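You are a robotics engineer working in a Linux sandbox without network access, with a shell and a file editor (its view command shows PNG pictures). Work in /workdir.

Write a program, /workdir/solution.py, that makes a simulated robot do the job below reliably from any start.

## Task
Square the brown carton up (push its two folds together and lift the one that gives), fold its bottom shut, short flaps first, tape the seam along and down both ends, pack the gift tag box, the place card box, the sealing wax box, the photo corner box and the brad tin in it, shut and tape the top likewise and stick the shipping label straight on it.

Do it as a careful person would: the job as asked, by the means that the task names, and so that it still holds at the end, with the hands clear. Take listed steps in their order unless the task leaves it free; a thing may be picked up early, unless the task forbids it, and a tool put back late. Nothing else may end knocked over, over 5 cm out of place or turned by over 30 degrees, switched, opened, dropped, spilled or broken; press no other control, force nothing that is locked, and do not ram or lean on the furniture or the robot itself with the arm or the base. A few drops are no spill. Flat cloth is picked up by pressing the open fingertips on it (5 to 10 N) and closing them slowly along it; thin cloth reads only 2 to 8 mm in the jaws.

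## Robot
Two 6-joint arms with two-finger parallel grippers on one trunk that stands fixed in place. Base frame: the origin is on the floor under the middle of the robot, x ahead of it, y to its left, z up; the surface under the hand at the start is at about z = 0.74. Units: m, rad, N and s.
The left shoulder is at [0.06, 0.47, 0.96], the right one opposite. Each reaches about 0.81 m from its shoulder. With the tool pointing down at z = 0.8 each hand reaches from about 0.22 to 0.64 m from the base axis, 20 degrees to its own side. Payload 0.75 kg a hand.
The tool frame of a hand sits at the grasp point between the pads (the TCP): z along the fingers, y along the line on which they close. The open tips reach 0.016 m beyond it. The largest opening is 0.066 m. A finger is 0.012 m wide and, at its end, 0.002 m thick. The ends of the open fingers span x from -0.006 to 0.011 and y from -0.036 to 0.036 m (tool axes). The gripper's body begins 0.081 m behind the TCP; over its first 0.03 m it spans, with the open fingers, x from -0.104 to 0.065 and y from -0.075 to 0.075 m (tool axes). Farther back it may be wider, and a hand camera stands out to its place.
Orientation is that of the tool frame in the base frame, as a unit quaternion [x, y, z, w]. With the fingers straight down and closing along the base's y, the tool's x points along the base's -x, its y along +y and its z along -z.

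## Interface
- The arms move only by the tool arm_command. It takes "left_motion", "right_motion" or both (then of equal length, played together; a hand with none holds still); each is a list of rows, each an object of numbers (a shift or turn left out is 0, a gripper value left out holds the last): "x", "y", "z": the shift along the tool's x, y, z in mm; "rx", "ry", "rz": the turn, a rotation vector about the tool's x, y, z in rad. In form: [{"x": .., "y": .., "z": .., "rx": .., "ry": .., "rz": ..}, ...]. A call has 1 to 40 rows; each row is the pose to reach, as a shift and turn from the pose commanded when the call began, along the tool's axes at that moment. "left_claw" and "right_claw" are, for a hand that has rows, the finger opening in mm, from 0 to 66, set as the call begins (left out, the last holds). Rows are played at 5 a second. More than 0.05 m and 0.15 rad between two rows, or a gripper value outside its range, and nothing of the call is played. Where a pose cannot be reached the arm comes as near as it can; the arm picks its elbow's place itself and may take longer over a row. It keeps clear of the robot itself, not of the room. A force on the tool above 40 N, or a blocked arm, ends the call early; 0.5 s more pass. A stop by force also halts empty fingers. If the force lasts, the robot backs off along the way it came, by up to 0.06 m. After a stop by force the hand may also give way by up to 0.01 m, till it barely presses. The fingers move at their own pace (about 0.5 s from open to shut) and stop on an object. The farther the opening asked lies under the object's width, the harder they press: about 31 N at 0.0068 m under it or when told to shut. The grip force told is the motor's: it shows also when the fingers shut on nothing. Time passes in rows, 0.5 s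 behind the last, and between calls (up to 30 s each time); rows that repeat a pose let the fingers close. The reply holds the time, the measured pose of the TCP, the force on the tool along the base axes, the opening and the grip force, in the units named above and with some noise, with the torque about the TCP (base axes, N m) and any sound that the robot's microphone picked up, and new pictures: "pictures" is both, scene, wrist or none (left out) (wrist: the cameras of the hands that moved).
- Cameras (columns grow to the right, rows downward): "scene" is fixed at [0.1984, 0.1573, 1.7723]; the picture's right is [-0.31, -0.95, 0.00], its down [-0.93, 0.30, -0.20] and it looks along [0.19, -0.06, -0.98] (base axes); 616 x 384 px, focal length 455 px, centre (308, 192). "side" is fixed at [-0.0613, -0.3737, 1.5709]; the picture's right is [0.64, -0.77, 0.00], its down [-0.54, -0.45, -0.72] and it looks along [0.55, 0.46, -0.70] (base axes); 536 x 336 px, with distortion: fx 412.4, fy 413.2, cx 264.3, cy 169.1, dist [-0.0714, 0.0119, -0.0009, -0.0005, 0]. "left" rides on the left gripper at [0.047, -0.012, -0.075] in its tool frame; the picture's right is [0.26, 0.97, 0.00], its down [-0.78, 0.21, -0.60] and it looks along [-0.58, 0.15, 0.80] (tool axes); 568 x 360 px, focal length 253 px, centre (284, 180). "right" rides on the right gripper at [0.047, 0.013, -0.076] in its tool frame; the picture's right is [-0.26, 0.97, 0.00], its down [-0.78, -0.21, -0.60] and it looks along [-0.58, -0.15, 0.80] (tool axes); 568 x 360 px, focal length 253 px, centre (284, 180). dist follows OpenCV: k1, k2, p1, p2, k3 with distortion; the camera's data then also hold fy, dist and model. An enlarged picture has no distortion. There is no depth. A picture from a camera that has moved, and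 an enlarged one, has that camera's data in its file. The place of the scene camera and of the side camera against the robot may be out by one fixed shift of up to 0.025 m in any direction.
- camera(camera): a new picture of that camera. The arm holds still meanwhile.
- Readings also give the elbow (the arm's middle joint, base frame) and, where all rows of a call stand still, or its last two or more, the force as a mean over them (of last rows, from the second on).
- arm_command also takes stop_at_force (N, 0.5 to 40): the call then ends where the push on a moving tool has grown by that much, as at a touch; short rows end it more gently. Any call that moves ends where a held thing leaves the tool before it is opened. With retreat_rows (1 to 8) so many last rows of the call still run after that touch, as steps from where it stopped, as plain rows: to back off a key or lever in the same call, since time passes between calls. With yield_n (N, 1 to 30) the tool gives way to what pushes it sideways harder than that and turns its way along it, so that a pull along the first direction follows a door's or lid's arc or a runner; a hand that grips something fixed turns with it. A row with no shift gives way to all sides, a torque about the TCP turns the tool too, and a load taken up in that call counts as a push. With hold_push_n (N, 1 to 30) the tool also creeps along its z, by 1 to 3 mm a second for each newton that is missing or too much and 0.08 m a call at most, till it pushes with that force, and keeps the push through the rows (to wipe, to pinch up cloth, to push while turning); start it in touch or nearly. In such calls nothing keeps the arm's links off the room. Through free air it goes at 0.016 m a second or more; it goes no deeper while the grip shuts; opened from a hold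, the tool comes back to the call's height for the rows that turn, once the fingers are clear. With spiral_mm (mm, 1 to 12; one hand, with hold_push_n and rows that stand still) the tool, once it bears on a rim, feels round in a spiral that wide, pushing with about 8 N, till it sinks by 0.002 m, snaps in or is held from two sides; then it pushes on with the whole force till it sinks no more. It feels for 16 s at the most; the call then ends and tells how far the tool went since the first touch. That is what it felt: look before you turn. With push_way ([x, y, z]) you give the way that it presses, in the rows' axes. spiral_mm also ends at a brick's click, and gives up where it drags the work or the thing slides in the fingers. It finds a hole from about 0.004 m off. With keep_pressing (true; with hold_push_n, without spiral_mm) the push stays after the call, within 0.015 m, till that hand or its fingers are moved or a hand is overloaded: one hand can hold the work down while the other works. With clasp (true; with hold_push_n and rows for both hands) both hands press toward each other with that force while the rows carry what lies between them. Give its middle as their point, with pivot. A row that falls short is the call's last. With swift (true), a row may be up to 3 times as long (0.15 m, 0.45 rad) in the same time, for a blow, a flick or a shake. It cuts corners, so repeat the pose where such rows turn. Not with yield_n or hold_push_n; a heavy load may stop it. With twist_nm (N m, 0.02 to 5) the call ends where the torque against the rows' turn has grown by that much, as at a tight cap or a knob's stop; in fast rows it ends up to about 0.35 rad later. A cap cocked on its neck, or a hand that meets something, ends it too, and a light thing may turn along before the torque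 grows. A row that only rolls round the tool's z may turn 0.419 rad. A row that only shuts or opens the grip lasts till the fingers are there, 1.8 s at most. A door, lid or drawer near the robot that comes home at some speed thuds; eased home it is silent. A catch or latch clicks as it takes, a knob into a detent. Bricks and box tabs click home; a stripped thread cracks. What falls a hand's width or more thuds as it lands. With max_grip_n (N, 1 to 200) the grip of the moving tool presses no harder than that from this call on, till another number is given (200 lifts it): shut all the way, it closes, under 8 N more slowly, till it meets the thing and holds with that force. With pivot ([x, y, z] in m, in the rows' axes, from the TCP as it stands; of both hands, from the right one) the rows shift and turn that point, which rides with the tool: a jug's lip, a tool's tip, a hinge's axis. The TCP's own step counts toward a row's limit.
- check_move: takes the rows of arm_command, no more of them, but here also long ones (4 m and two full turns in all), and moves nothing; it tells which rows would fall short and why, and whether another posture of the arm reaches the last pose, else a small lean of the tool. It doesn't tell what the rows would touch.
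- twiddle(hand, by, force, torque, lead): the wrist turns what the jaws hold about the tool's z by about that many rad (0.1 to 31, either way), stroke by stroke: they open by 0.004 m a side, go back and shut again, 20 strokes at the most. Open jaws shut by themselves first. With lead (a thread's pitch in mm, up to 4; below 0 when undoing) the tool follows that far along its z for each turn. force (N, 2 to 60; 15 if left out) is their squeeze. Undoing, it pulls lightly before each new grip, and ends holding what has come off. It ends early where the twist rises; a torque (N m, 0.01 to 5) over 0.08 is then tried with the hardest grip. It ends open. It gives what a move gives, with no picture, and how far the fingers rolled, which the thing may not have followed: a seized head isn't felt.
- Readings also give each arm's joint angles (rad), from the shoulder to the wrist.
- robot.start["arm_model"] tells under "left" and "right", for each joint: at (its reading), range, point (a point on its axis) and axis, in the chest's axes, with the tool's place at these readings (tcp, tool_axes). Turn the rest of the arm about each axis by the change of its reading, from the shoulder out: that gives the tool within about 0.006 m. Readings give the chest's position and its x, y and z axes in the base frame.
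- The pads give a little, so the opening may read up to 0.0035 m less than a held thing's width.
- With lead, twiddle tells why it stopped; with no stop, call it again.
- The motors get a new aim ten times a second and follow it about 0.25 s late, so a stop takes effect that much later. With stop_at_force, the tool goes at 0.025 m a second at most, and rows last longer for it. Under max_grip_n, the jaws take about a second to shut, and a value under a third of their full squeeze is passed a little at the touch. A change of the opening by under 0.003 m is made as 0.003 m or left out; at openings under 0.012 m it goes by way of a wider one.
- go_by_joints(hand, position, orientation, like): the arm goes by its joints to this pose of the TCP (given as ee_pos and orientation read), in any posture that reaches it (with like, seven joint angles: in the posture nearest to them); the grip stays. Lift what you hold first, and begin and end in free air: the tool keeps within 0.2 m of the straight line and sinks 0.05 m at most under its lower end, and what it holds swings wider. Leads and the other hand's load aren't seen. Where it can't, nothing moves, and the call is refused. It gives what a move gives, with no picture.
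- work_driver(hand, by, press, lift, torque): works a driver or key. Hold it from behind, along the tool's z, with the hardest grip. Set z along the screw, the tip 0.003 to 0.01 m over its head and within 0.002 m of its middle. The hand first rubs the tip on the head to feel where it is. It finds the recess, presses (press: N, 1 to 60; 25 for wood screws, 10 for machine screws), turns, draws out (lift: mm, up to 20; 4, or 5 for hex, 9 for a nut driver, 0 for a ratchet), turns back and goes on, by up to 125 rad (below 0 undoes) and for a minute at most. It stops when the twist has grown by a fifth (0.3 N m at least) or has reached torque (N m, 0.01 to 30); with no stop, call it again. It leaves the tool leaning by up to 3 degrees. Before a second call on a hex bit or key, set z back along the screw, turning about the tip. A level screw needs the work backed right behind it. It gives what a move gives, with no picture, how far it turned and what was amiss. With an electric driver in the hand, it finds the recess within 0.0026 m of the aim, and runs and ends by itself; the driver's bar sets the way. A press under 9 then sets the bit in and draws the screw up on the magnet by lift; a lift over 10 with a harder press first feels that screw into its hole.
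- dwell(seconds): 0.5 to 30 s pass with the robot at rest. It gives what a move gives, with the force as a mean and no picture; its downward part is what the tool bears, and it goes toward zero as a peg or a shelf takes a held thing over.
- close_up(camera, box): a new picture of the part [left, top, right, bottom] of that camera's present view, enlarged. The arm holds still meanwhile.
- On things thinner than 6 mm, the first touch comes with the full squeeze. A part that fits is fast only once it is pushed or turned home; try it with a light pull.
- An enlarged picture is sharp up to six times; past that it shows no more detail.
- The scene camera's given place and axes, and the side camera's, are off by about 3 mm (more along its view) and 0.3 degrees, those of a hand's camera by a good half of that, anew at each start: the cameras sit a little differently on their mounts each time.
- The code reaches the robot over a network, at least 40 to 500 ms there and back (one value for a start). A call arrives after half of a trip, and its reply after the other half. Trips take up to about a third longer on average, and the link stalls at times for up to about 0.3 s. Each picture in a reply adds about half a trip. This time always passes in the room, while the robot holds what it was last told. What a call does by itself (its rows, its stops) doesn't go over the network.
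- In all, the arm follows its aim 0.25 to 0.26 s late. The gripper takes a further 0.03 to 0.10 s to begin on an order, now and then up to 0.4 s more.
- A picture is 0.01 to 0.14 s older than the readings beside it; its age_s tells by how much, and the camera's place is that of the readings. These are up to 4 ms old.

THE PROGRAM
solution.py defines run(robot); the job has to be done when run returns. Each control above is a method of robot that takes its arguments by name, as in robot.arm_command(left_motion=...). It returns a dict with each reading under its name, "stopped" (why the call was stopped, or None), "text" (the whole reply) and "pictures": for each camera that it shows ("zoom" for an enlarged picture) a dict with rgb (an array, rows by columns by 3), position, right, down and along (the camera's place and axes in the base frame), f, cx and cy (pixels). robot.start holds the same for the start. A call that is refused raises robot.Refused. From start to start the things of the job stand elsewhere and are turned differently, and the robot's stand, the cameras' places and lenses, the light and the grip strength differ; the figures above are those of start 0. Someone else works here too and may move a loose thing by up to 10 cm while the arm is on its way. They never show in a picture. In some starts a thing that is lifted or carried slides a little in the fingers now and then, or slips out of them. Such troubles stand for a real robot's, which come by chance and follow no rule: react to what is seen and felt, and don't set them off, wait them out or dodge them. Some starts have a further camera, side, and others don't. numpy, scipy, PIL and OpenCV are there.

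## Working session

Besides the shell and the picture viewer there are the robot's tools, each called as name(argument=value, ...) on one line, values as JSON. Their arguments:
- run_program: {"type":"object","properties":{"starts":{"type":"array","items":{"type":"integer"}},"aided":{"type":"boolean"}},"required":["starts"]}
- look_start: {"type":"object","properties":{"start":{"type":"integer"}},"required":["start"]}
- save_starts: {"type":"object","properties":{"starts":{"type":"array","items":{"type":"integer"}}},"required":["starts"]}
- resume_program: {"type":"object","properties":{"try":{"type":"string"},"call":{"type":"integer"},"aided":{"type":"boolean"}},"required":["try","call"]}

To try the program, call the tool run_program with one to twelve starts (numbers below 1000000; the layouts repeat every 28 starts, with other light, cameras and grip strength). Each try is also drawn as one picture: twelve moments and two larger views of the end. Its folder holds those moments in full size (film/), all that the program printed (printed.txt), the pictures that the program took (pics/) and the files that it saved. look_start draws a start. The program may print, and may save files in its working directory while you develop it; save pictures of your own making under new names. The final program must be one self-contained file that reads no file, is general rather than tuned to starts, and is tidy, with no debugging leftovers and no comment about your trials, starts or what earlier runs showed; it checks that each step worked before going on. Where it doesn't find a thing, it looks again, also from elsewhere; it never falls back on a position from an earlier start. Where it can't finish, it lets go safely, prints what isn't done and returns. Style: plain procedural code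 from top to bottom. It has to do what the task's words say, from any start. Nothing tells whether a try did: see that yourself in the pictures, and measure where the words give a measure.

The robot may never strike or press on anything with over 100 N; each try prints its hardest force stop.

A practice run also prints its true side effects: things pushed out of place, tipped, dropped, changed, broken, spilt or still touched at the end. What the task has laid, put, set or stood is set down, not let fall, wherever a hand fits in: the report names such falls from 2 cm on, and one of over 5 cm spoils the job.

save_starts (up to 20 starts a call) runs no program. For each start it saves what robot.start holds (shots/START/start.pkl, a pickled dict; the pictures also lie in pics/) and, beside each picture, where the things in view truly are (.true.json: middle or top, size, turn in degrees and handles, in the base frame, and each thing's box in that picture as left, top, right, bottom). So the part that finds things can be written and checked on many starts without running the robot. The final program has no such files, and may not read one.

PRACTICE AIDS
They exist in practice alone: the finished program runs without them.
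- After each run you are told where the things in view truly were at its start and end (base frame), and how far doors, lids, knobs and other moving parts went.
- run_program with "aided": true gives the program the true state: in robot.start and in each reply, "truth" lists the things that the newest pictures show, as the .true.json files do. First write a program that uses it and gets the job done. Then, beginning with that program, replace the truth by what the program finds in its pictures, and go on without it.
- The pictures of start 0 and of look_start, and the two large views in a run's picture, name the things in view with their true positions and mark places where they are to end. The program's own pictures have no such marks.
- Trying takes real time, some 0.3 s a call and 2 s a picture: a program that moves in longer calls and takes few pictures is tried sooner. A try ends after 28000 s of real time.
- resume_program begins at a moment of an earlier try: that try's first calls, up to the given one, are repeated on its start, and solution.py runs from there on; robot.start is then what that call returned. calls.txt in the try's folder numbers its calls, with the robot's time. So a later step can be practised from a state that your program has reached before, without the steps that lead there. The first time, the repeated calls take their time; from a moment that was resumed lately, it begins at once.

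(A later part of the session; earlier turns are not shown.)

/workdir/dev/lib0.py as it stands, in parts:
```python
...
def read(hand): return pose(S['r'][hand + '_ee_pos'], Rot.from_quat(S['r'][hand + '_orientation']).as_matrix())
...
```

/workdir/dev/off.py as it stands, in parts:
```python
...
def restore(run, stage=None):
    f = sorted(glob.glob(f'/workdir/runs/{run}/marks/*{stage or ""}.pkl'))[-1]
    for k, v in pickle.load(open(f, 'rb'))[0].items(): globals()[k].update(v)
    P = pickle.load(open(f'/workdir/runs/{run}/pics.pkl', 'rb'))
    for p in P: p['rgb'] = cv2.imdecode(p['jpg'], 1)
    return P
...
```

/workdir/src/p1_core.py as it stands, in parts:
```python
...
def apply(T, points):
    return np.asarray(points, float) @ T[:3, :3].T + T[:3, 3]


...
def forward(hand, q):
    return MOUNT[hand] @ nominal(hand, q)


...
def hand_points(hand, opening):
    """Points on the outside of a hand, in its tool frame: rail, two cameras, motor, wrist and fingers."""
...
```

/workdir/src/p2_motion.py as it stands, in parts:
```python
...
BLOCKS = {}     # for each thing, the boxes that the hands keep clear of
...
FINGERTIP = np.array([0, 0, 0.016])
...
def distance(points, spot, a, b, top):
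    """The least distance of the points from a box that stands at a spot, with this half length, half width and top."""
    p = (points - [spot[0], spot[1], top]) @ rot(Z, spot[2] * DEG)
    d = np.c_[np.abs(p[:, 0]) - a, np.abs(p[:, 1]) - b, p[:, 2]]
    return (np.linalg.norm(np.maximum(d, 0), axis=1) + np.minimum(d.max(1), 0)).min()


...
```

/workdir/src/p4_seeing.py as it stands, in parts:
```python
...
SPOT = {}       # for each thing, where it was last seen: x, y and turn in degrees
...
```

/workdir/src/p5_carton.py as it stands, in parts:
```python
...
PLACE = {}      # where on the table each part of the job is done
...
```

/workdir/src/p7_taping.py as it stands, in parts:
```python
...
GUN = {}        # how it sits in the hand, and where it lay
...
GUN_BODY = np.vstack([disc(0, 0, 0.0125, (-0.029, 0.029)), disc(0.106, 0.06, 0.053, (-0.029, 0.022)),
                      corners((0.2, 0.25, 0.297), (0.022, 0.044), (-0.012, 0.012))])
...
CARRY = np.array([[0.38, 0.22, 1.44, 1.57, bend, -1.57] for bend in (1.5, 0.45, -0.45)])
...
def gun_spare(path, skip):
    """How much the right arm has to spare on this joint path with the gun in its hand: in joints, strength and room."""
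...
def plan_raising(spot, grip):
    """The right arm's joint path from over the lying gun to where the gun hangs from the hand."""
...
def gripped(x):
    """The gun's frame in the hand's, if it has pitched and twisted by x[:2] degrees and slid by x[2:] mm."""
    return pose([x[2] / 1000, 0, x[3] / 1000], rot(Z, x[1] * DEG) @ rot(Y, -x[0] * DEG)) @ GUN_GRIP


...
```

View /workdir/tmp/a.png

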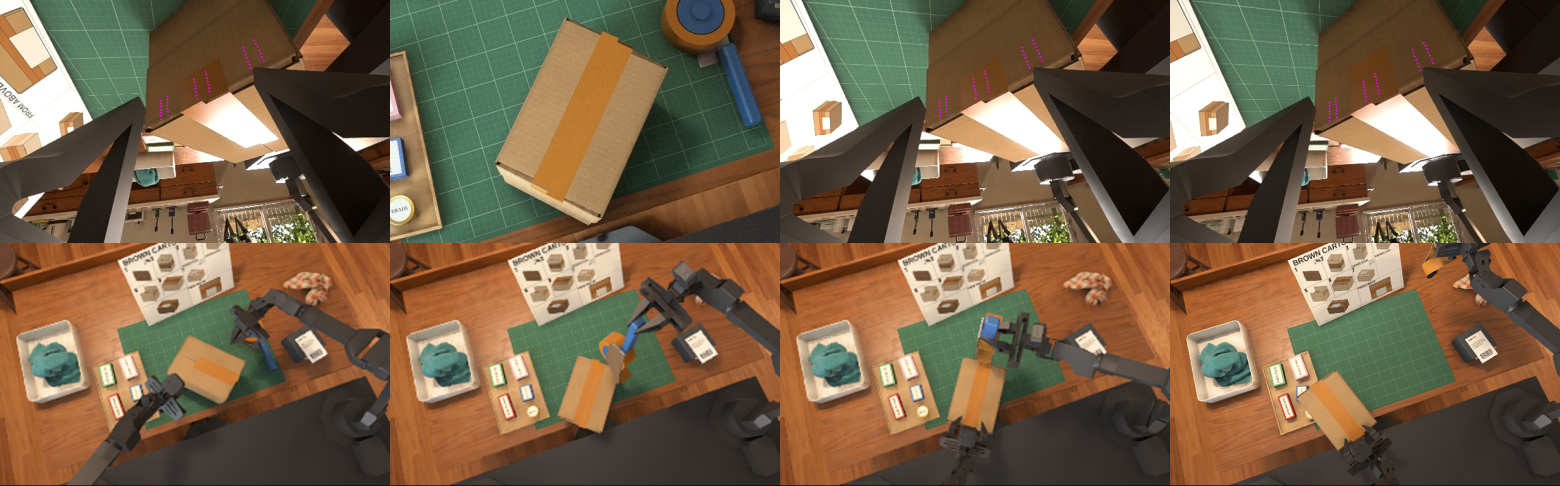

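```bash
cd /workdir; cat > tmp/q2.py <<'E'
exec(open('/workdir/dev/off.py').read())
P=restore('110_start1','lay_strip2')
print(SPOT['carton'],PLACE,GUN, BLOCKS['carton'], BLOCKS['feeder'])
g=SPOT['tape gun']; del BLOCKS['tape gun']
for seat in ([0,0,0,0],[3.2,0,4.7,0.7]):
    path=np.vstack(plan_raising(GUN['place'],gripped(seat)))
    full=np.vstack([path,np.linspace(path[-1],CARRY[0],6)])
    print(np.round(gun_spare(full,('tape gun',)),3))
    for q in full[[5,12,18,22,25,-7,-6,-4,-2,-1]]:
        T=forward('right',q); b=apply(T@gripped(seat),GUN_BODY)
        print(np.round(q,2),np.round(apply(T,FINGERTIP),3),'body-carton %.3f'%distance(b,*BLOCKS['carton'][0]),'hand-carton %.3f'%distance(apply(T,hand_points('right',.022)),*BLOCKS['carton'][0]),'feeder %.3f'%distance(b,*BLOCKS['feeder'][0]), 'low %.3f'%b[:,2].min())
E
python3 tmp/q2.py; awk '$1>336 && $1<366' runs/110_start1/moves.txt | cut -c1-110; sed -n '/ 53[0-9]\.\| 54[0-9]\.\| 55[0-9]\./p' runs/110_start1/calls.txt | cut -c1-200 | head -14
```

```text
[  0.3869  -0.0342 141.3027  90.      90.      90.      90.      90.    ] {'middle': array([ 0.4   ,  0.0501, 90.    ]), 'taping': array([  0.3841,  -0.0363, 138.8027])} {'place': array([ 0.5076, -0.282 ,  1.75  ]), 'seat': array([ 1.6343, -0.    ,  6.9466,  0.4298]), 'left at': array([ 0.5051, -0.2791,  2.    ])} [((np.float64(0.38687046711613954), np.float64(-0.034219619545674186), np.float64(141.30269186590934)), np.float64(0.11350000000000002), np.float64(0.07649999999999998), np.float64(0.912))] [((np.float64(0.3785172112854737), np.float64(-0.46570985320985275), np.float64(11.5)), 0.062, 0.062, 0.815)]
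[0.269 0.57  0.339 0.142 0.325]
[ 0.41  0.52  1.87 -0.    0.75 -2.73] [ 0.434 -0.311  0.755] body-carton 0.093 hand-carton 0.072 feeder 0.072 low 0.752
[ 0.39  0.46  1.83  0.17  1.08 -2.8 ] [ 0.386 -0.3    0.794] body-carton 0.064 hand-carton 0.067 feeder 0.069 low 0.739
[ 0.37  0.45  1.75  0.34  1.39 -2.76] [ 0.354 -0.282  0.843] body-carton 0.048 hand-carton 0.061 feeder 0.077 low 0.739
[ 0.29  0.48  1.67  0.56  1.61 -2.67] [ 0.349 -0.267  0.883] body-carton 0.044 hand-carton 0.077 feeder 0.057 low 0.739
[ 0.22  0.55  1.57  0.67  1.72 -2.61] [ 0.373 -0.266  0.9  ] body-carton 0.052 hand-carton 0.099 feeder 0.057 low 0.739
[-0.03  0.54  1.51  1.14  1.88 -2.35] [ 0.441 -0.297  1.001] body-carton 0.151 hand-carton 0.166 feeder 0.045 low 0.809
[-0.03  0.54  1.51  1.14  1.88 -2.35] [ 0.441 -0.297  1.001] body-carton 0.151 hand-carton 0.166 feeder 0.045 low 0.809
[ 0.13  0.41  1.48  1.31  1.73 -2.04] [ 0.441 -0.213  1.073] body-carton 0.080 hand-carton 0.166 feeder 0.121 low 0.881
[ 0.3   0.28  1.45  1.48  1.58 -1.73] [ 0.413 -0.139  1.162] body-carton 0.063 hand-carton 0.203 feeder 0.239 low 0.970
[ 0.38  0.22  1.44  1.57  1.5  -1.57] [ 0.388 -0.109  1.211] body-carton 0.112 hand-carton 0.238 feeder 0.305 low 1.022
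[0.347 0.491 0.379 0.14  0.332]
[ 0.42  0.49  1.93 -0.05  0.68 -2.6 ] [ 0.431 -0.311  0.756] body-carton 0.098 hand-carton 0.071 feeder 0.073 low 0.752
[ 0.4   0.44  1.86  0.18  1.01 -2.72] [ 0.391 -0.295  0.796] body-carton 0.068 hand-carton 0.064 feeder 0.072 low 0.739
[ 0.36  0.43  1.75  0.38  1.31 -2.68] [ 0.37  -0.271  0.845] body-carton 0.048 hand-carton 0.058 feeder 0.081 low 0.739
[ 0.3   0.45  1.69  0.58  1.48 -2.59] [ 0.369 -0.255  0.88 ] body-carton 0.045 hand-carton 0.080 feeder 0.069 low 0.739
[ 0.22  0.5   1.62  0.71  1.56 -2.54] [ 0.391 -0.253  0.898] body-carton 0.059 hand-carton 0.083 feeder 0.068 low 0.739
[-0.07  0.39  1.71  1.24  1.6  -2.36] [ 0.463 -0.295  1.004] body-carton 0.153 hand-carton 0.173 feeder 0.047 low 0.809
[-0.07  0.39  1.71  1.24  1.6  -2.36] [ 0.463 -0.295  1.004] body-carton 0.153 hand-carton 0.173 feeder 0.047 low 0.809
[ 0.11  0.32  1.6   1.37  1.56 -2.04] [ 0.457 -0.215  1.08 ] body-carton 0.074 hand-carton 0.172 feeder 0.125 low 0.882
[ 0.29  0.25  1.49  1.5   1.52 -1.73] [ 0.419 -0.141  1.165] body-carton 0.060 hand-carton 0.206 feeder 0.245 low 0.970
[ 0.38  0.22  1.44  1.57  1.5  -1.57] [ 0.388 -0.109  1.211] body-carton 0.108 hand-carton 0.238 feeder 0.309 low 1.016
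 341.6 177 l [325  29 975] err [-0.1 -1.5 -1. ] push [0. 0. 0.] F [ 2. -0. -5.] w65.7
 357.6 184 r [ 457 -295  951] err [ 0.3 -0.3  0.6] push [0. 0. 0.] F [ 2. -0.  0.] w21.8
 364.4 185 r [ 428 -311  742] err [-0.6  0.7  1.4] push [0. 0. 0.] F [ 1. -0.  7.] w21.8
 365.9 186 r [ 428 -311  742] err [0.7 0.9 1.5] push [0. 0. 0.] F [-5. -2. 16.] w49.8
276 530.2 s close_up
277 533.0 s go_by_joints
278 535.4 s go_by_joints
279 536.7 s arm_command
280 538.9 s go_by_joints
281 541.0 s go_by_joints
282 544.9 s go_by_joints
283 546.9 s go_by_joints
284 549.1 s go_by_joints
285 550.7 s go_by_joints
286 552.3 s arm_command
287 553.3 s go_by_joints
288 554.7 s arm_command
289 555.7 s arm_command
```

```bash
cd /workdir
python3 - <<'E'
import glob,re,numpy as np
for f in sorted(glob.glob('runs/*/moves.txt')):
    L=[]
    for l in open(f):
        m=re.match(r'\s*([\d.]+) (\d+) (\w) \[(.*?)\] err \[(.*?)\] push \[(.*?)\] F \[(.*?)\] w([\d.]+)',l)
        if m: L.append((float(m[1]),int(m[2]),m[3],np.array(m[4].split(),float),np.array(m[5].split(),float),np.array(m[7].split(),float)))
    for i,x in enumerate(L):
        if x[2]=='r' and 795<x[3][2]<815 and i>4 and L[i-1][2]=='l' and L[i-1][3][2]<750 and L[i-2][3][2]<757 and L[i-2][2]=='r' and L[i-3][2]=='l':
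            a=lambda k:L[k][3]+L[k][4]
            s0=np.linalg.norm(a(i-3)-a(i-2)); s1=np.linalg.norm(a(i-1)-a(i))
            rpre=[y for y in L[:i-2] if y[2]=='r'][-1]
            print(f[5:-10],'t%.0f'%x[0],'pre R %.1f Lpush %.1f | squeeze L %.1f R %.1f | lifted L %.1f R %.1f'%(rpre[3][2]+rpre[4][2],a(i-4)[2],a(i-3)[2],a(i-2)[2],a(i-1)[2],a(i)[2]),'span %.1f -> %.1f'%(s0,s0-s1),'dx %.0f'%(a(i-3)[0]-a(i-2)[0]), 'OK' if 4<s0-s1<15 else 'fail')
E
```

```text
095_start17 t96 pre R 746.3 Lpush 746.3 | squeeze L 741.9 R 745.8 | lifted L 741.7 R 797.5 span 370.4 -> -0.4 dx 25 fail
095_start8 t92 pre R 748.4 Lpush 748.4 | squeeze L 740.1 R 746.7 | lifted L 742.4 R 799.5 span 372.0 -> 1.1 dx -8 fail
095_start8 t117 pre R 750.4 Lpush 750.4 | squeeze L 740.2 R 749.2 | lifted L 743.7 R 802.3 span 372.5 -> 8.2 dx -23 OK
098_start17 t98 pre R 749.6 Lpush 741.0 | squeeze L 739.1 R 748.3 | lifted L 740.8 R 803.7 span 372.0 -> 7.4 dx 10 OK
098_start8 t96 pre R 749.0 Lpush 742.1 | squeeze L 743.4 R 747.3 | lifted L 741.8 R 807.4 span 371.6 -> 8.3 dx -6 OK
099_start17 t105 pre R 749.3 Lpush 742.7 | squeeze L 742.1 R 748.0 | lifted L 742.8 R 807.8 span 371.1 -> 7.3 dx 16 OK
099_start21 t118 pre R 749.1 Lpush 742.2 | squeeze L 741.6 R 748.5 | lifted L 742.4 R 806.6 span 369.3 -> 7.5 dx -37 OK
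110_start0 t93 pre R 748.6 Lpush 740.6 | squeeze L 740.6 R 746.0 | lifted L 741.3 R 804.7 span 372.0 -> -0.2 dx -27 fail
110_start0 t132 pre R 749.1 Lpush 742.8 | squeeze L 742.5 R 748.7 | lifted L 743.2 R 807.0 span 370.9 -> 7.2 dx -14 OK
110_start1 t104 pre R 749.0 Lpush 742.4 | squeeze L 742.2 R 749.1 | lifted L 742.4 R 808.3 span 370.1 -> 7.9 dx -22 OK
110_start2 t111 pre R 747.1 Lpush 741.2 | squeeze L 741.5 R 746.2 | lifted L 740.5 R 805.3 span 372.9 -> 0.2 dx 10 fail
110_start2 t179 pre R 748.4 Lpush 741.6 | squeeze L 740.6 R 748.1 | lifted L 743.1 R 808.0 span 372.2 -> 8.3 dx -9 OK
110_start3 t147 pre R 749.5 Lpush 744.6 | squeeze L 743.9 R 747.8 | lifted L 743.3 R 799.0 span 370.3 -> 0.2 dx 27 fail
```

```bash
cd /workdir; ls; wc -l src/*.py dev/*.py; cat mk; cat lg; nproc
```

```text
__pycache__
dev
lg
mk
pics
runs
sh
shots
solution.py
src
start0
tmp
   195 src/p1_core.py
   336 src/p2_motion.py
   275 src/p3_camera.py
   300 src/p4_seeing.py
   259 src/p5_carton.py
    95 src/p6_flaps.py
   286 src/p7_taping.py
   175 src/p8_packing.py
    45 src/p9_run.py
   108 dev/dbg.py
    27 dev/e1.py
    27 dev/e2.py
     6 dev/ed.py
    48 dev/grid.py
    26 dev/lay.py
   274 dev/lib.py
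    93 dev/lib0.py
    12 dev/mont.py
    46 dev/off.py
    77 dev/steps.py
    24 dev/vis.py
  2734 total
#!/bin/bash
# ./mk final | ./mk [try stage] [until]   (dev build)
cd /workdir
if [ "$1" = final ]; then cat src/p*.py > solution.py
else cat src/p*.py dev/dbg.py > solution.py; [ -f tmp/extra.py ] && cat tmp/extra.py >> solution.py; echo "RESUME = ('$1', '$2'); UNTIL = '$3'" >> solution.py
 [ -n "$2" ] && grep "MARK $2 " runs/$1/log.txt; fi
python3 -m py_compile solution.py && python3 -m pyflakes solution.py 2>/dev/null | grep -v "imported but unused\|redefinition" | head; true
#!/bin/bash
# ./lg run [from-pattern] : compact log
cd /workdir; sed -n "/${2:-.}/,\$p" runs/$1*/log.txt | grep -v "heard: rip\|m0\.[89][0-9]$\|m1.00$" | cut -c1-${3:-170}
2
```

```bash
cd /workdir; cat src/p1_core.py src/p2_motion.py
```

```text
"""Square a carton up, tape its bottom, pack it, tape its top and label it, with two arms."""
import cv2
import numpy as np
from scipy import ndimage
from scipy.optimize import minimize
from scipy.spatial.transform import Rotation


class Failed(Exception):
    """A step could not be done as planned."""


# ------------------------------------------------------------------ geometry

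X, Y, Z = np.eye(3)
DEG = np.pi / 180
TABLE = 0.74


def unit(v):
    return np.asarray(v, float) / np.linalg.norm(v)


def rot(axis, angle):
    """The turn about a unit axis."""
    x, y, z = axis
    K = np.array([[0, -z, y], [z, 0, -x], [-y, x, 0]])
    return np.eye(3) + np.sin(angle) * K + (1 - np.cos(angle)) * K @ K


def turn_by(v):
    return Rotation.from_rotvec(v).as_matrix()


def turn_of(R):
    return Rotation.from_matrix(R).as_rotvec()


def frame(z, x):
    """Axes with this z, and with x as near as can be to the given one."""
    z = unit(z)
    x = unit(x - z * (z @ x))
    return np.c_[x, np.cross(z, x), z]


def pose(p, R=np.eye(3)):
    T = np.eye(4)
    T[:3, :3], T[:3, 3] = R, p
    return T


def inverse(T):
    return pose(-T[:3, :3].T @ T[:3, 3], T[:3, :3].T)


def apply(T, points):
    return np.asarray(points, float) @ T[:3, :3].T + T[:3, 3]


def shifted(T, d):
    return pose(T[:3, 3] + d, T[:3, :3])


def between(A, B, t):
    return pose(A[:3, 3] + t * (B[:3, 3] - A[:3, 3]), A[:3, :3] @ turn_by(t * turn_of(A[:3, :3].T @ B[:3, :3])))


def gap(A, B):
    """Distance and angle between two poses."""
    return np.linalg.norm(B[:3, 3] - A[:3, 3]), np.arccos(np.clip((np.sum(A[:3, :3] * B[:3, :3]) - 1) / 2, -1, 1))


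def heading(degrees):
    return np.array([np.cos(degrees * DEG), np.sin(degrees * DEG), 0])


def bearing(v):
    return np.arctan2(v[1], v[0]) / DEG


def wrap(value, period):
    return (value + period / 2) % period - period / 2


def placed(spot, z=0.0):
    """The frame of a thing that stands at spot = (x, y, turn in degrees)."""
    return pose([spot[0], spot[1], z], rot(Z, spot[2] * DEG))


def tool(azimuth, tilt, roll=0):
    """Tool axes: the fingers lean by tilt from straight down toward azimuth; with no roll they close level."""
    return rot(Z, azimuth * DEG) @ rot(Y, np.pi - tilt * DEG) @ rot(Z, roll * DEG)


def tip(p, R):
    """The tool pose that puts the fingertips at p."""
    return pose(p - 0.016 * R[:, 2], R)


def touch(p, R):
    """The tool pose that puts the shut fingertips over p, with their lowest corner at its height."""
    return tip(p - (corners((-0.004, 0.008), (-0.002, 0.002), (0,)) @ R[2]).min() * Z, R)


def corners(x, y, z):
    return np.array([[a, b, c] for a in x for b in y for c in z], float)


def shell(x, y, z, step=0.02):
    """Points all over the faces of a box."""
    grid = corners(*[np.linspace(a, b, int(np.ceil((b - a) / step)) + 1) for a, b in (x, y, z)])
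    return grid[np.isin(grid[:, 0], x) | np.isin(grid[:, 1], y) | np.isin(grid[:, 2], z)]


# ------------------------------------------------------------------ kinematics

SIDE = {'left': 1, 'right': -1}
SHOULDER = {hand: np.array([0.06, 0.47 * side, 0.96]) for hand, side in SIDE.items()}
UPPER, FORE, HAND, UPRIGHT = 0.3058, 0.3, 0.1998, 1.3748
LIMITS = np.array([[-3.054, 3.054], [-1.815, 1.221], [0.035, 3.106], [-3.054, 3.054], [-1.832, 2.199], [-3.054, 3.054]])
FLANGE = rot(Y, np.pi / 2)
MOUNT = {hand: np.eye(4) for hand in SIDE}      # how each arm truly stands against its drawing


def links(hand, q):
    """A point on each joint's axis, the axes, and the tool's pose, as the robot itself reckons them."""
    m, shoulder = -SIDE[hand], SHOULDER[hand]
    A = rot(Z, m * q[0])
    elbow = shoulder + A @ rot(Y, q[1] - UPRIGHT)[:, 0] * UPPER
    B = A @ rot(Y, q[1] + q[2] - np.pi / 2)
    wrist = elbow + B[:, 0] * FORE
    C = B @ rot(X, m * q[3]) @ rot(Y, q[4])
    R = C @ rot(X, m * q[5]) @ FLANGE
    points = np.array([shoulder, shoulder, elbow, wrist, wrist, wrist])
    axes = np.array([m * Z, A[:, 1], A[:, 1], m * B[:, 0], C[:, 1], m * C[:, 0]])
    return points, axes, pose(wrist + R[:, 2] * HAND, R)


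def nominal(hand, q):
    return links(hand, q)[2]


def forward(hand, q):
    return MOUNT[hand] @ nominal(hand, q)


def wrist_of(T):
    return T[:3, 3] - T[:3, 2] * HAND


def postures(hand, T):
    """Both sets of joint angles that give this pose; none where it is out of reach."""
    m, T = -SIDE[hand], inverse(MOUNT[hand]) @ T
    d = wrist_of(T) - SHOULDER[hand]
    r = np.linalg.norm(d)
    if not 0.05 < r < UPPER + FORE - 0.001:
        return []
    yaw, rise = np.arctan2(d[1], d[0]), np.arcsin(d[2] / r)
    lift = UPRIGHT - rise - np.arccos((UPPER ** 2 + r * r - FORE ** 2) / (2 * UPPER * r))
    bend = np.pi / 2 - rise + np.arccos((FORE ** 2 + r * r - UPPER ** 2) / (2 * FORE * r)) - lift
    M = (rot(Z, yaw) @ rot(Y, lift + bend - np.pi / 2)).T @ T[:3, :3] @ FLANGE.T
    pitch = np.arccos(np.clip(M[0, 0], -1, 1))
    return [np.array([m * yaw, lift, bend, m * np.arctan2(s * M[1, 0], -s * M[2, 0]), s * pitch,
                      m * np.arctan2(s * M[0, 1], s * M[0, 2])]) for s in (1, -1)]


def nearest(hand, T, near):
    """The joint angles for this pose that follow on from near."""
    found = postures(hand, T)
    if not found:
        raise Failed(f'the {hand} hand cannot reach {np.round(T[:3, 3], 2)}')
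    for q in found:
        q[[3, 5]] = near[[3, 5]] + wrap(q - near, 2 * np.pi)[[3, 5]]
    return min(found, key=lambda q: np.abs(q - near).sum())


def slack(q):
    """How far the joints are from their ends."""
    return min((q - LIMITS[:, 0]).min(), (LIMITS[:, 1] - q).min())


def hand_points(hand, opening):
    """Points on the outside of a hand, in its tool frame: rail, two cameras, motor, wrist and fingers."""
    y = -0.012 * SIDE[hand]
    parts = [shell((-0.022, 0.022), (-0.075, 0.075), (-0.1, -0.072), 0.03),
             shell((0.036, 0.062), (y - 0.018, y + 0.018), (-0.09, -0.066), 0.04),
             shell((-0.098, -0.065), (-0.022, 0.022), (-0.135, -0.098), 0.04),
             shell((-0.122, -0.098), (-0.022, 0.022), (-0.135, -0.115), 0.05),
             shell((-0.07, 0.036), (-0.03, 0.03), (-0.15, -0.113), 0.04),
             shell((-0.035, 0.035), (-0.035, 0.035), (-0.235, -0.15), 0.04)]
    for z in (0.0, -0.015, -0.03, -0.046, -0.06):
        t = min(1, (0.016 - z) / 0.062)
        outer = opening / 2 + 0.002 + 0.023 * t
        parts.append(corners((-0.004 - 0.023 * t, 0.008 + 0.019 * t), (-outer, outer), (z,)))
    return np.vstack(parts)


# ------------------------------------------------------------------ the arms

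STATE = {}      # the robot, its newest readings and the scene camera
ARM = {}        # for each hand: calibration, aim, command and what it bears
BLOCKS = {}     # for each thing, the boxes that the hands keep clear of

HOME = np.array([-0.85, -0.3, 2.0, 0.0, 1.25, 0.0])
STIFFNESS = np.array([110, 106, 150, 30, 60, 20.])
# A joint's lag in degrees: constant, per N m of weight, friction, and friction per N m.
LAG = np.array([[0.05, 0, 0.15, 0], [0.2, 0.1, 0.5, 0.068], [0.15, 0.025, 0.4, 0.016],
                [0, 0.2, 0.2, 0], [0, 0.2, 0.22, 0], [0, 0, 0.25, 0]])
LAG_SPREAD = np.array([[0.1, 0, 0.05, 0], [0.2, 0.06, 0.1, 0.015], [0.2, 0.04, 0.1, 0.01],
                       [0.15, 0.2, 0.08, 0], [0.15, 0.2, 0.08, 0], [0.2, 0, 0.1, 0]])
FINGERTIP = np.array([0, 0, 0.016])
NO_FORCE = (FINGERTIP, np.zeros(3))


def call(control, **arguments):
    reply = getattr(STATE['robot'], control)(**arguments)
    STATE['readings'].update(reply)
    return reply


def joints(hand):
    return np.delete(STATE['readings'][hand + '_joint angles'], 2)


def width(hand):
    return STATE['readings'][hand + '_width']


def actual(hand):
    """Where the tool truly is: the joint readings, put right by the calibration."""
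    return forward(hand, joints(hand) + ARM[hand]['offset'])


def aim(hand):
    return forward(hand, ARM[hand]['q'])


def begin(robot):
    STATE.update(robot=robot, readings=dict(robot.start))
    for hand in SIDE:
        q = joints(hand)
        ARM[hand] = dict(offset=np.zeros(6), q=q, way=np.zeros(6), bias=np.zeros(6), lag=LAG.copy(), seen=[],
                         command=nominal(hand, q), load=NO_FORCE, push=NO_FORCE, held=np.zeros((0, 3)), opening=0.066)
    BLOCKS['table'] = [((0.9, 0, 0), 0.8, 2.0, TABLE)]
    BLOCKS['trunk'] = [((-0.2, 0, 0), 0.37, 0.62, 0.833)] + [((*s[:2], 0), 0.075, 0.075, 1.0) for s in SHOULDER.values()]


def distance(points, spot, a, b, top):
    """The least distance of the points from a box that stands at a spot, with this half length, half width and top."""
    p = (points - [spot[0], spot[1], top]) @ rot(Z, spot[2] * DEG)
    d = np.c_[np.abs(p[:, 0]) - a, np.abs(p[:, 1]) - b, p[:, 2]]
    return (np.linalg.norm(np.maximum(d, 0), axis=1) + np.minimum(d.max(1), 0)).min()


def clearance(points, skip=()):
    """The least distance of the points from the known things."""
    return min(distance(points, *box) for name, boxes in BLOCKS.items() if name not in skip for box in boxes)


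def room(hand, poses, opening=None, skip=()):
    """The least clearance of a hand, with what it holds, over these poses."""
    points = np.vstack([hand_points(hand, ARM[hand]['opening'] if opening is None else opening), ARM[hand]['held']])
    return clearance(np.vstack([apply(T, points) for T in poses]), skip)


def torques(hand, q):
    """The joint torques from the arm's own weight, and those from what the hand bears and pushes."""
    points, axes, T = links(hand, q)

    def of(p, force):
        return np.einsum('ij,ij->i', np.cross(p - points, force), axes)

    own = (of(points[0] + 0.7 * (points[2] - points[0]), -7.8 * Z) * [1, 1, 0, 0, 0, 0]
           + of((points[2] + points[3]) / 2, -10.9 * Z) * [1, 1, 1, 0, 0, 0] + of(apply(T, [-0.013, 0, -0.115]), -11 * Z))
    return own, sum(of(apply(T, p), -force) for p, force in (ARM[hand]['load'], ARM[hand]['push']))


def lag_terms(hand):
    arm = ARM[hand]
    own, outer = torques(hand, arm['q'])
    return np.c_[np.ones(6), own, -arm['way'], -arm['way'] * np.abs(own + outer)], outer / STIFFNESS


def command_for(hand, q):
    """Take q as the new aim and give the joint angles to ask for, allowing for sag, friction and pushing."""
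    arm = ARM[hand]
    arm['way'] = np.clip(arm['way'] + (q - arm['q']) / (0.25 * DEG), -1, 1)
    arm['q'] = q
    terms, give = lag_terms(hand)
    return q - arm['offset'] - (terms * arm['lag']).sum(1) * DEG - give + arm['bias']


def learn_lag(hand, before, asked):
    """Refit the lag of the joints that have just made a free move."""
    arm = ARM[hand]
    if arm['push'][1].any():
        return
    q = joints(hand)
    terms, give = lag_terms(hand)
    error = (q - asked - give) / DEG
    usable = (np.abs(q - before) > 0.7 * DEG) & (np.abs(arm['way']) > 0.99) & (np.abs(error - (terms * arm['lag']).sum(1)) < 1.5)
    usable[[3, 5]] &= abs(q[4]) > 0.3
    arm['seen'] = arm['seen'][-99:] + [(terms * usable[:, None], error * usable)]
    weight = 4 * 0.97 ** np.arange(len(arm['seen']))[::-1]
    for j in range(6):
        A = np.array([t[j] for t, _ in arm['seen']])
        left = (np.array([e[j] for _, e in arm['seen']]) - A @ LAG[j]) * weight
        A = A * LAG_SPREAD[j] * weight[:, None]
        arm['lag'][j] = LAG[j] + LAG_SPREAD[j] * np.linalg.solve(A.T @ A + np.eye(4), A.T @ left)


def push(hand, force, at=FINGERTIP):
    """From the next move on, the hand presses with this force at this point of the tool."""
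    ARM[hand]['push'] = (np.asarray(at, float), np.asarray(force, float))


def hop(hand, q, last_resort=False):
    """Go to these joint angles in one move by the joints."""
    arm = ARM[hand]
    kept, before = dict(arm), joints(hand)
    arm['bias'] = np.zeros(6)
    asked = np.clip(command_for(hand, q), LIMITS[:, 0] + 0.01, LIMITS[:, 1] - 0.01)
    T = nominal(hand, asked)
    try:
        reply = call('go_by_joints', hand=hand, position=T[:3, 3].tolist(), like=np.insert(asked, 2, 0).tolist(),
                     orientation=Rotation.from_matrix(T[:3, :3]).as_quat().tolist())
    except STATE['robot'].Refused:
        arm.update(kept)
        if np.abs(q - arm['q']).max() < 0.3:
            if last_resort:
                raise Failed(f'the {hand} arm found no way') from None
            return play({hand: np.linspace(arm['q'], q, 5)[1:]})
        hop(hand, (arm['q'] + q) / 2, last_resort)
        return hop(hand, q, last_resort)
    arm['command'] = T
    if reply['stopped']:
        halted(hand)
        if 'held thing' not in reply['stopped']:
            raise Failed(reply['stopped'])
        return hop(hand, q, last_resort)
    learn_lag(hand, before, asked)


def halted(hand):
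    """After a stop, the aim is where the arm has come to."""
    q = joints(hand)
    ARM[hand].update(q=q + ARM[hand]['offset'], way=np.zeros(6), command=nominal(hand, q))


def travel(hand, goal, skip=()):
    """Go to these joint angles through free air, raising the arm on the way as far as it needs."""
    start = ARM[hand]['q']
    ways = []
    for lift in (0, 0.15, 0.3, 0.5, 0.7):
        up = np.array([0, lift, 0, 0, 0, 0])
        stops = [start, start - up, goal - up, goal] if lift else [start, goal]
        path = np.vstack([np.linspace(a, b, int(np.abs(b - a).max() / 0.08) + 2) for a, b in zip(stops, stops[1:])])
        free = room(hand, [forward(hand, q) for q in path], skip=skip)
        ways.append((free - 0.01 * lift, stops))
        if free > min(0.04, room(hand, [aim(hand), forward(hand, goal)], skip=skip) - 0.004):
            break
    stops = max(ways, key=lambda way: way[0])[1]
    for a, b in zip(stops, stops[1:]):
        for q in np.linspace(a, b, int(np.abs(b - a).max() / 1.8) + 2)[1:]:
            hop(hand, q)


def play(paths, hold=0, **options):
    """Follow joint paths of equal length by rows, with one hand or both."""
    paths = {hand: list(path) + [path[-1]] * hold for hand, path in paths.items()}
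    before = {hand: joints(hand) for hand in paths}
    rows = {hand: [ARM[hand]['command']] for hand in paths}
    count = len(next(iter(paths.values())))
    for i in range(count):
        asked = {hand: command_for(hand, path[i]) for hand, path in paths.items()}
        ends = {hand: nominal(hand, q) for hand, q in asked.items()}
        n = 1 + int(max(np.max(np.divide(gap(rows[hand][-1], T), (0.048, 0.145))) for hand, T in ends.items()))
        for hand, T in ends.items():
            rows[hand] += [between(rows[hand][-1], T, (k + 1) / n) for k in range(n)]
    for first in range(1, len(next(iter(rows.values()))), 40):
        motions = {}
        for hand in paths:
            steps = [inverse(ARM[hand]['command']) @ T for T in rows[hand][first:first + 40]]
            motions[hand + '_motion'] = [dict(zip(('x', 'y', 'z', 'rx', 'ry', 'rz'),
                                                  np.r_[1000 * D[:3, 3], turn_of(D[:3, :3])].tolist())) for D in steps]
        reply = call('arm_command', **motions, **options)
        for hand in paths:
            ARM[hand]['command'] = rows[hand][first:first + 40][-1]
        STATE['sounds'] = STATE.get('sounds', '') + ' '.join(s for s in reply['text'].split('\n') if s.startswith('heard'))
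        if reply['stopped'] or 'short by' in reply['text']:
            return carry_on(paths, reply['stopped'], options)
    for hand in paths:
        learn_lag(hand, before[hand], asked[hand])


def carry_on(paths, stopped, options):
    """After a call has ended early: give up if a hand met something, else take up the paths again."""
    for hand in paths:
        halted(hand)
    if stopped and 'held thing' not in stopped:
        for hand in paths:
            push(hand, np.zeros(3))
            hop(hand, ARM[hand]['q'], True)
        raise Failed(stopped)
    apart = sum(np.array([np.add(*gap(aim(hand), forward(hand, q))) for q in path]) for hand, path in paths.items())
    nearest_row = min(int(np.argmin(apart)) + 1, len(apart) - 1)
    for hand, path in paths.items():
        hop(hand, path[nearest_row], True)
    if nearest_row + 1 < len(apart):
        play({hand: path[nearest_row + 1:] for hand, path in paths.items()}, **options)


def trace(starts, ways, step=0.03, turn=0.1):
    """Joint paths, in time with each other, along straight lines through the poses of each hand."""
    count = max(len(way) for way in ways.values())
    ways = {hand: [forward(hand, starts[hand])] + list(way) + [way[-1]] * (count - len(way)) for hand, way in ways.items()}
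    paths = {hand: [starts[hand]] for hand in ways}
    for i in range(count):
        n = 1 + int(max(np.max(np.divide(gap(way[i], way[i + 1]), (step, turn))) for way in ways.values()) - 1e-3)
        for hand, way in ways.items():
            for k in range(n):
                paths[hand].append(nearest(hand, between(way[i], way[i + 1], (k + 1) / n), paths[hand][-1]))
    return {hand: np.array(path[1:]) for hand, path in paths.items()}


def go(step=0.03, turn=0.1, hold=0, **ways):
    """Move the named hands along straight lines to a pose, or through a list of poses."""
    ways = {hand: [way] if isinstance(way, np.ndarray) else way for hand, way in ways.items()}
    paths = trace({hand: ARM[hand]['q'] for hand in ways}, ways, step, turn)
    for hand, path in paths.items():
        if min(slack(q - ARM[hand]['offset']) for q in path) < 0:
            raise Failed(f'a joint of the {hand} arm would come to its end')
    play(paths, hold)


def together(stations):
    """Turn a list of {hand: pose} into {hand: list of poses}."""
    return {hand: [station[hand] for station in stations] for hand in stations[0]}


def ease(hand, way):
    """The best posture to begin this way in, and how well the arm gets through it: below 0, it doesn't."""
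    stretch = 6 * (0.598 - max(np.linalg.norm(wrist_of(T) - SHOULDER[hand]) for T in way))
    options = []
    for start in postures(hand, way[0]):
        try:
            path = trace({hand: start}, {hand: way}, 0.06, 0.25)[hand]
        except Failed:
            break
        score = min(min(slack(q - ARM[hand]['offset']) for q in path) - 0.04, np.abs(path[:, 4]).min() - 0.15, stretch, 0.25)
        options.append((score - 0.003 * np.abs(start - ARM[hand]['q']).max(), start))
    return max(options, key=lambda option: option[0], default=(min(stretch, -0.04), None))


def spare(hand, way, opening=None, skip=()):
    """How much a hand has to spare on this way, in its joints and in room: below 0, it doesn't get through."""
    return min(ease(hand, way)[0], 8 * room(hand, way, opening, skip))


def choose(hand, ways, opening=None, skip=(), enough=0.08):
    """The first of these ways that the hand has enough to spare on, else the best of them."""
    rated = []
    for way in ways:
        rated.append((spare(hand, way, opening, skip), way))
        if rated[-1][0] >= enough:
            break
    return max(rated, key=lambda option: option[0])[1]


def best_plan(margins, starts, steps):
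    """The values that leave the most to spare in all the margins, searched from the best of the starts."""
    def tightness(x):
        return np.log(np.exp(-np.clip(margins(x), -2, 2) / 0.02).sum())

    start = np.array(min(starts, key=tightness), float)
    simplex = start + np.vstack([np.zeros(len(steps)), np.diag(steps)])
    return minimize(tightness, start, method='Nelder-Mead', options=dict(initial_simplex=simplex, maxfev=25 * len(steps))).x


def approach(hand, way, opening=None, skip=()):
    """Travel to the first of these poses, in a posture from which the others can be reached."""
    start = ease(hand, way)[1]
    if start is None:
        raise Failed(f'the {hand} hand cannot reach {np.round(way[0][:3, 3], 2)}')
    travel(hand, start, skip)
    if opening is not None:
        jaws(**{hand: opening})


def settle(*hands):
    """Take out what is left between aim and actual place."""
    for _ in range(3):
        off = [hand for hand in hands if gap(actual(hand), aim(hand))[0] > 0.0015]
        if not off:
            return
        for hand in off:
            arm = ARM[hand]
            error = arm['q'] - joints(hand) - arm['offset']
            error = np.clip(error, -DEG, DEG) * (np.abs(error) > 0.1 * DEG)
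            arm['bias'] = arm['bias'] + error
            arm['way'] = np.where(error != 0, np.sign(error), arm['way'])
        play({hand: [ARM[hand]['q']] for hand in off})


def let_down(step, **goals):
    """Come down to these poses; the last few millimetres by the shoulders alone, which stop the most exactly."""
    levers = {hand: np.linalg.norm((T[:3, 3] - SHOULDER[hand])[:2]) for hand, T in goals.items()}
    for hand, lever in levers.items():
        ARM[hand]['bias'] = ARM[hand]['bias'] - np.eye(6)[1] * 0.003 / lever
    go(step, **goals)
    for _ in range(3):
        over = {hand: (apply(actual(hand), FINGERTIP) - apply(T, FINGERTIP))[2] for hand, T in goals.items()}
        high = [hand for hand in goals if over[hand] > 0.0006]
        if not high:
            return
        for hand in high:
            ARM[hand]['bias'] = ARM[hand]['bias'] + np.eye(6)[1] * min(over[hand], 0.005) / levers[hand]
        play({hand: [ARM[hand]['q']] for hand in high})


def jaws(**openings):
    """Set the named hands' openings, in m."""
    for hand, opening in openings.items():
        ARM[hand]['opening'] = opening
    play({hand: [ARM[hand]['q']] for hand in openings}, 2, **{hand + '_claw': 1000 * w for hand, w in openings.items()})


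def park(*hands):
    for hand in hands or SIDE:
        if np.abs(ARM[hand]['q'] - HOME).max() > 0.01:
            travel(hand, HOME)
```

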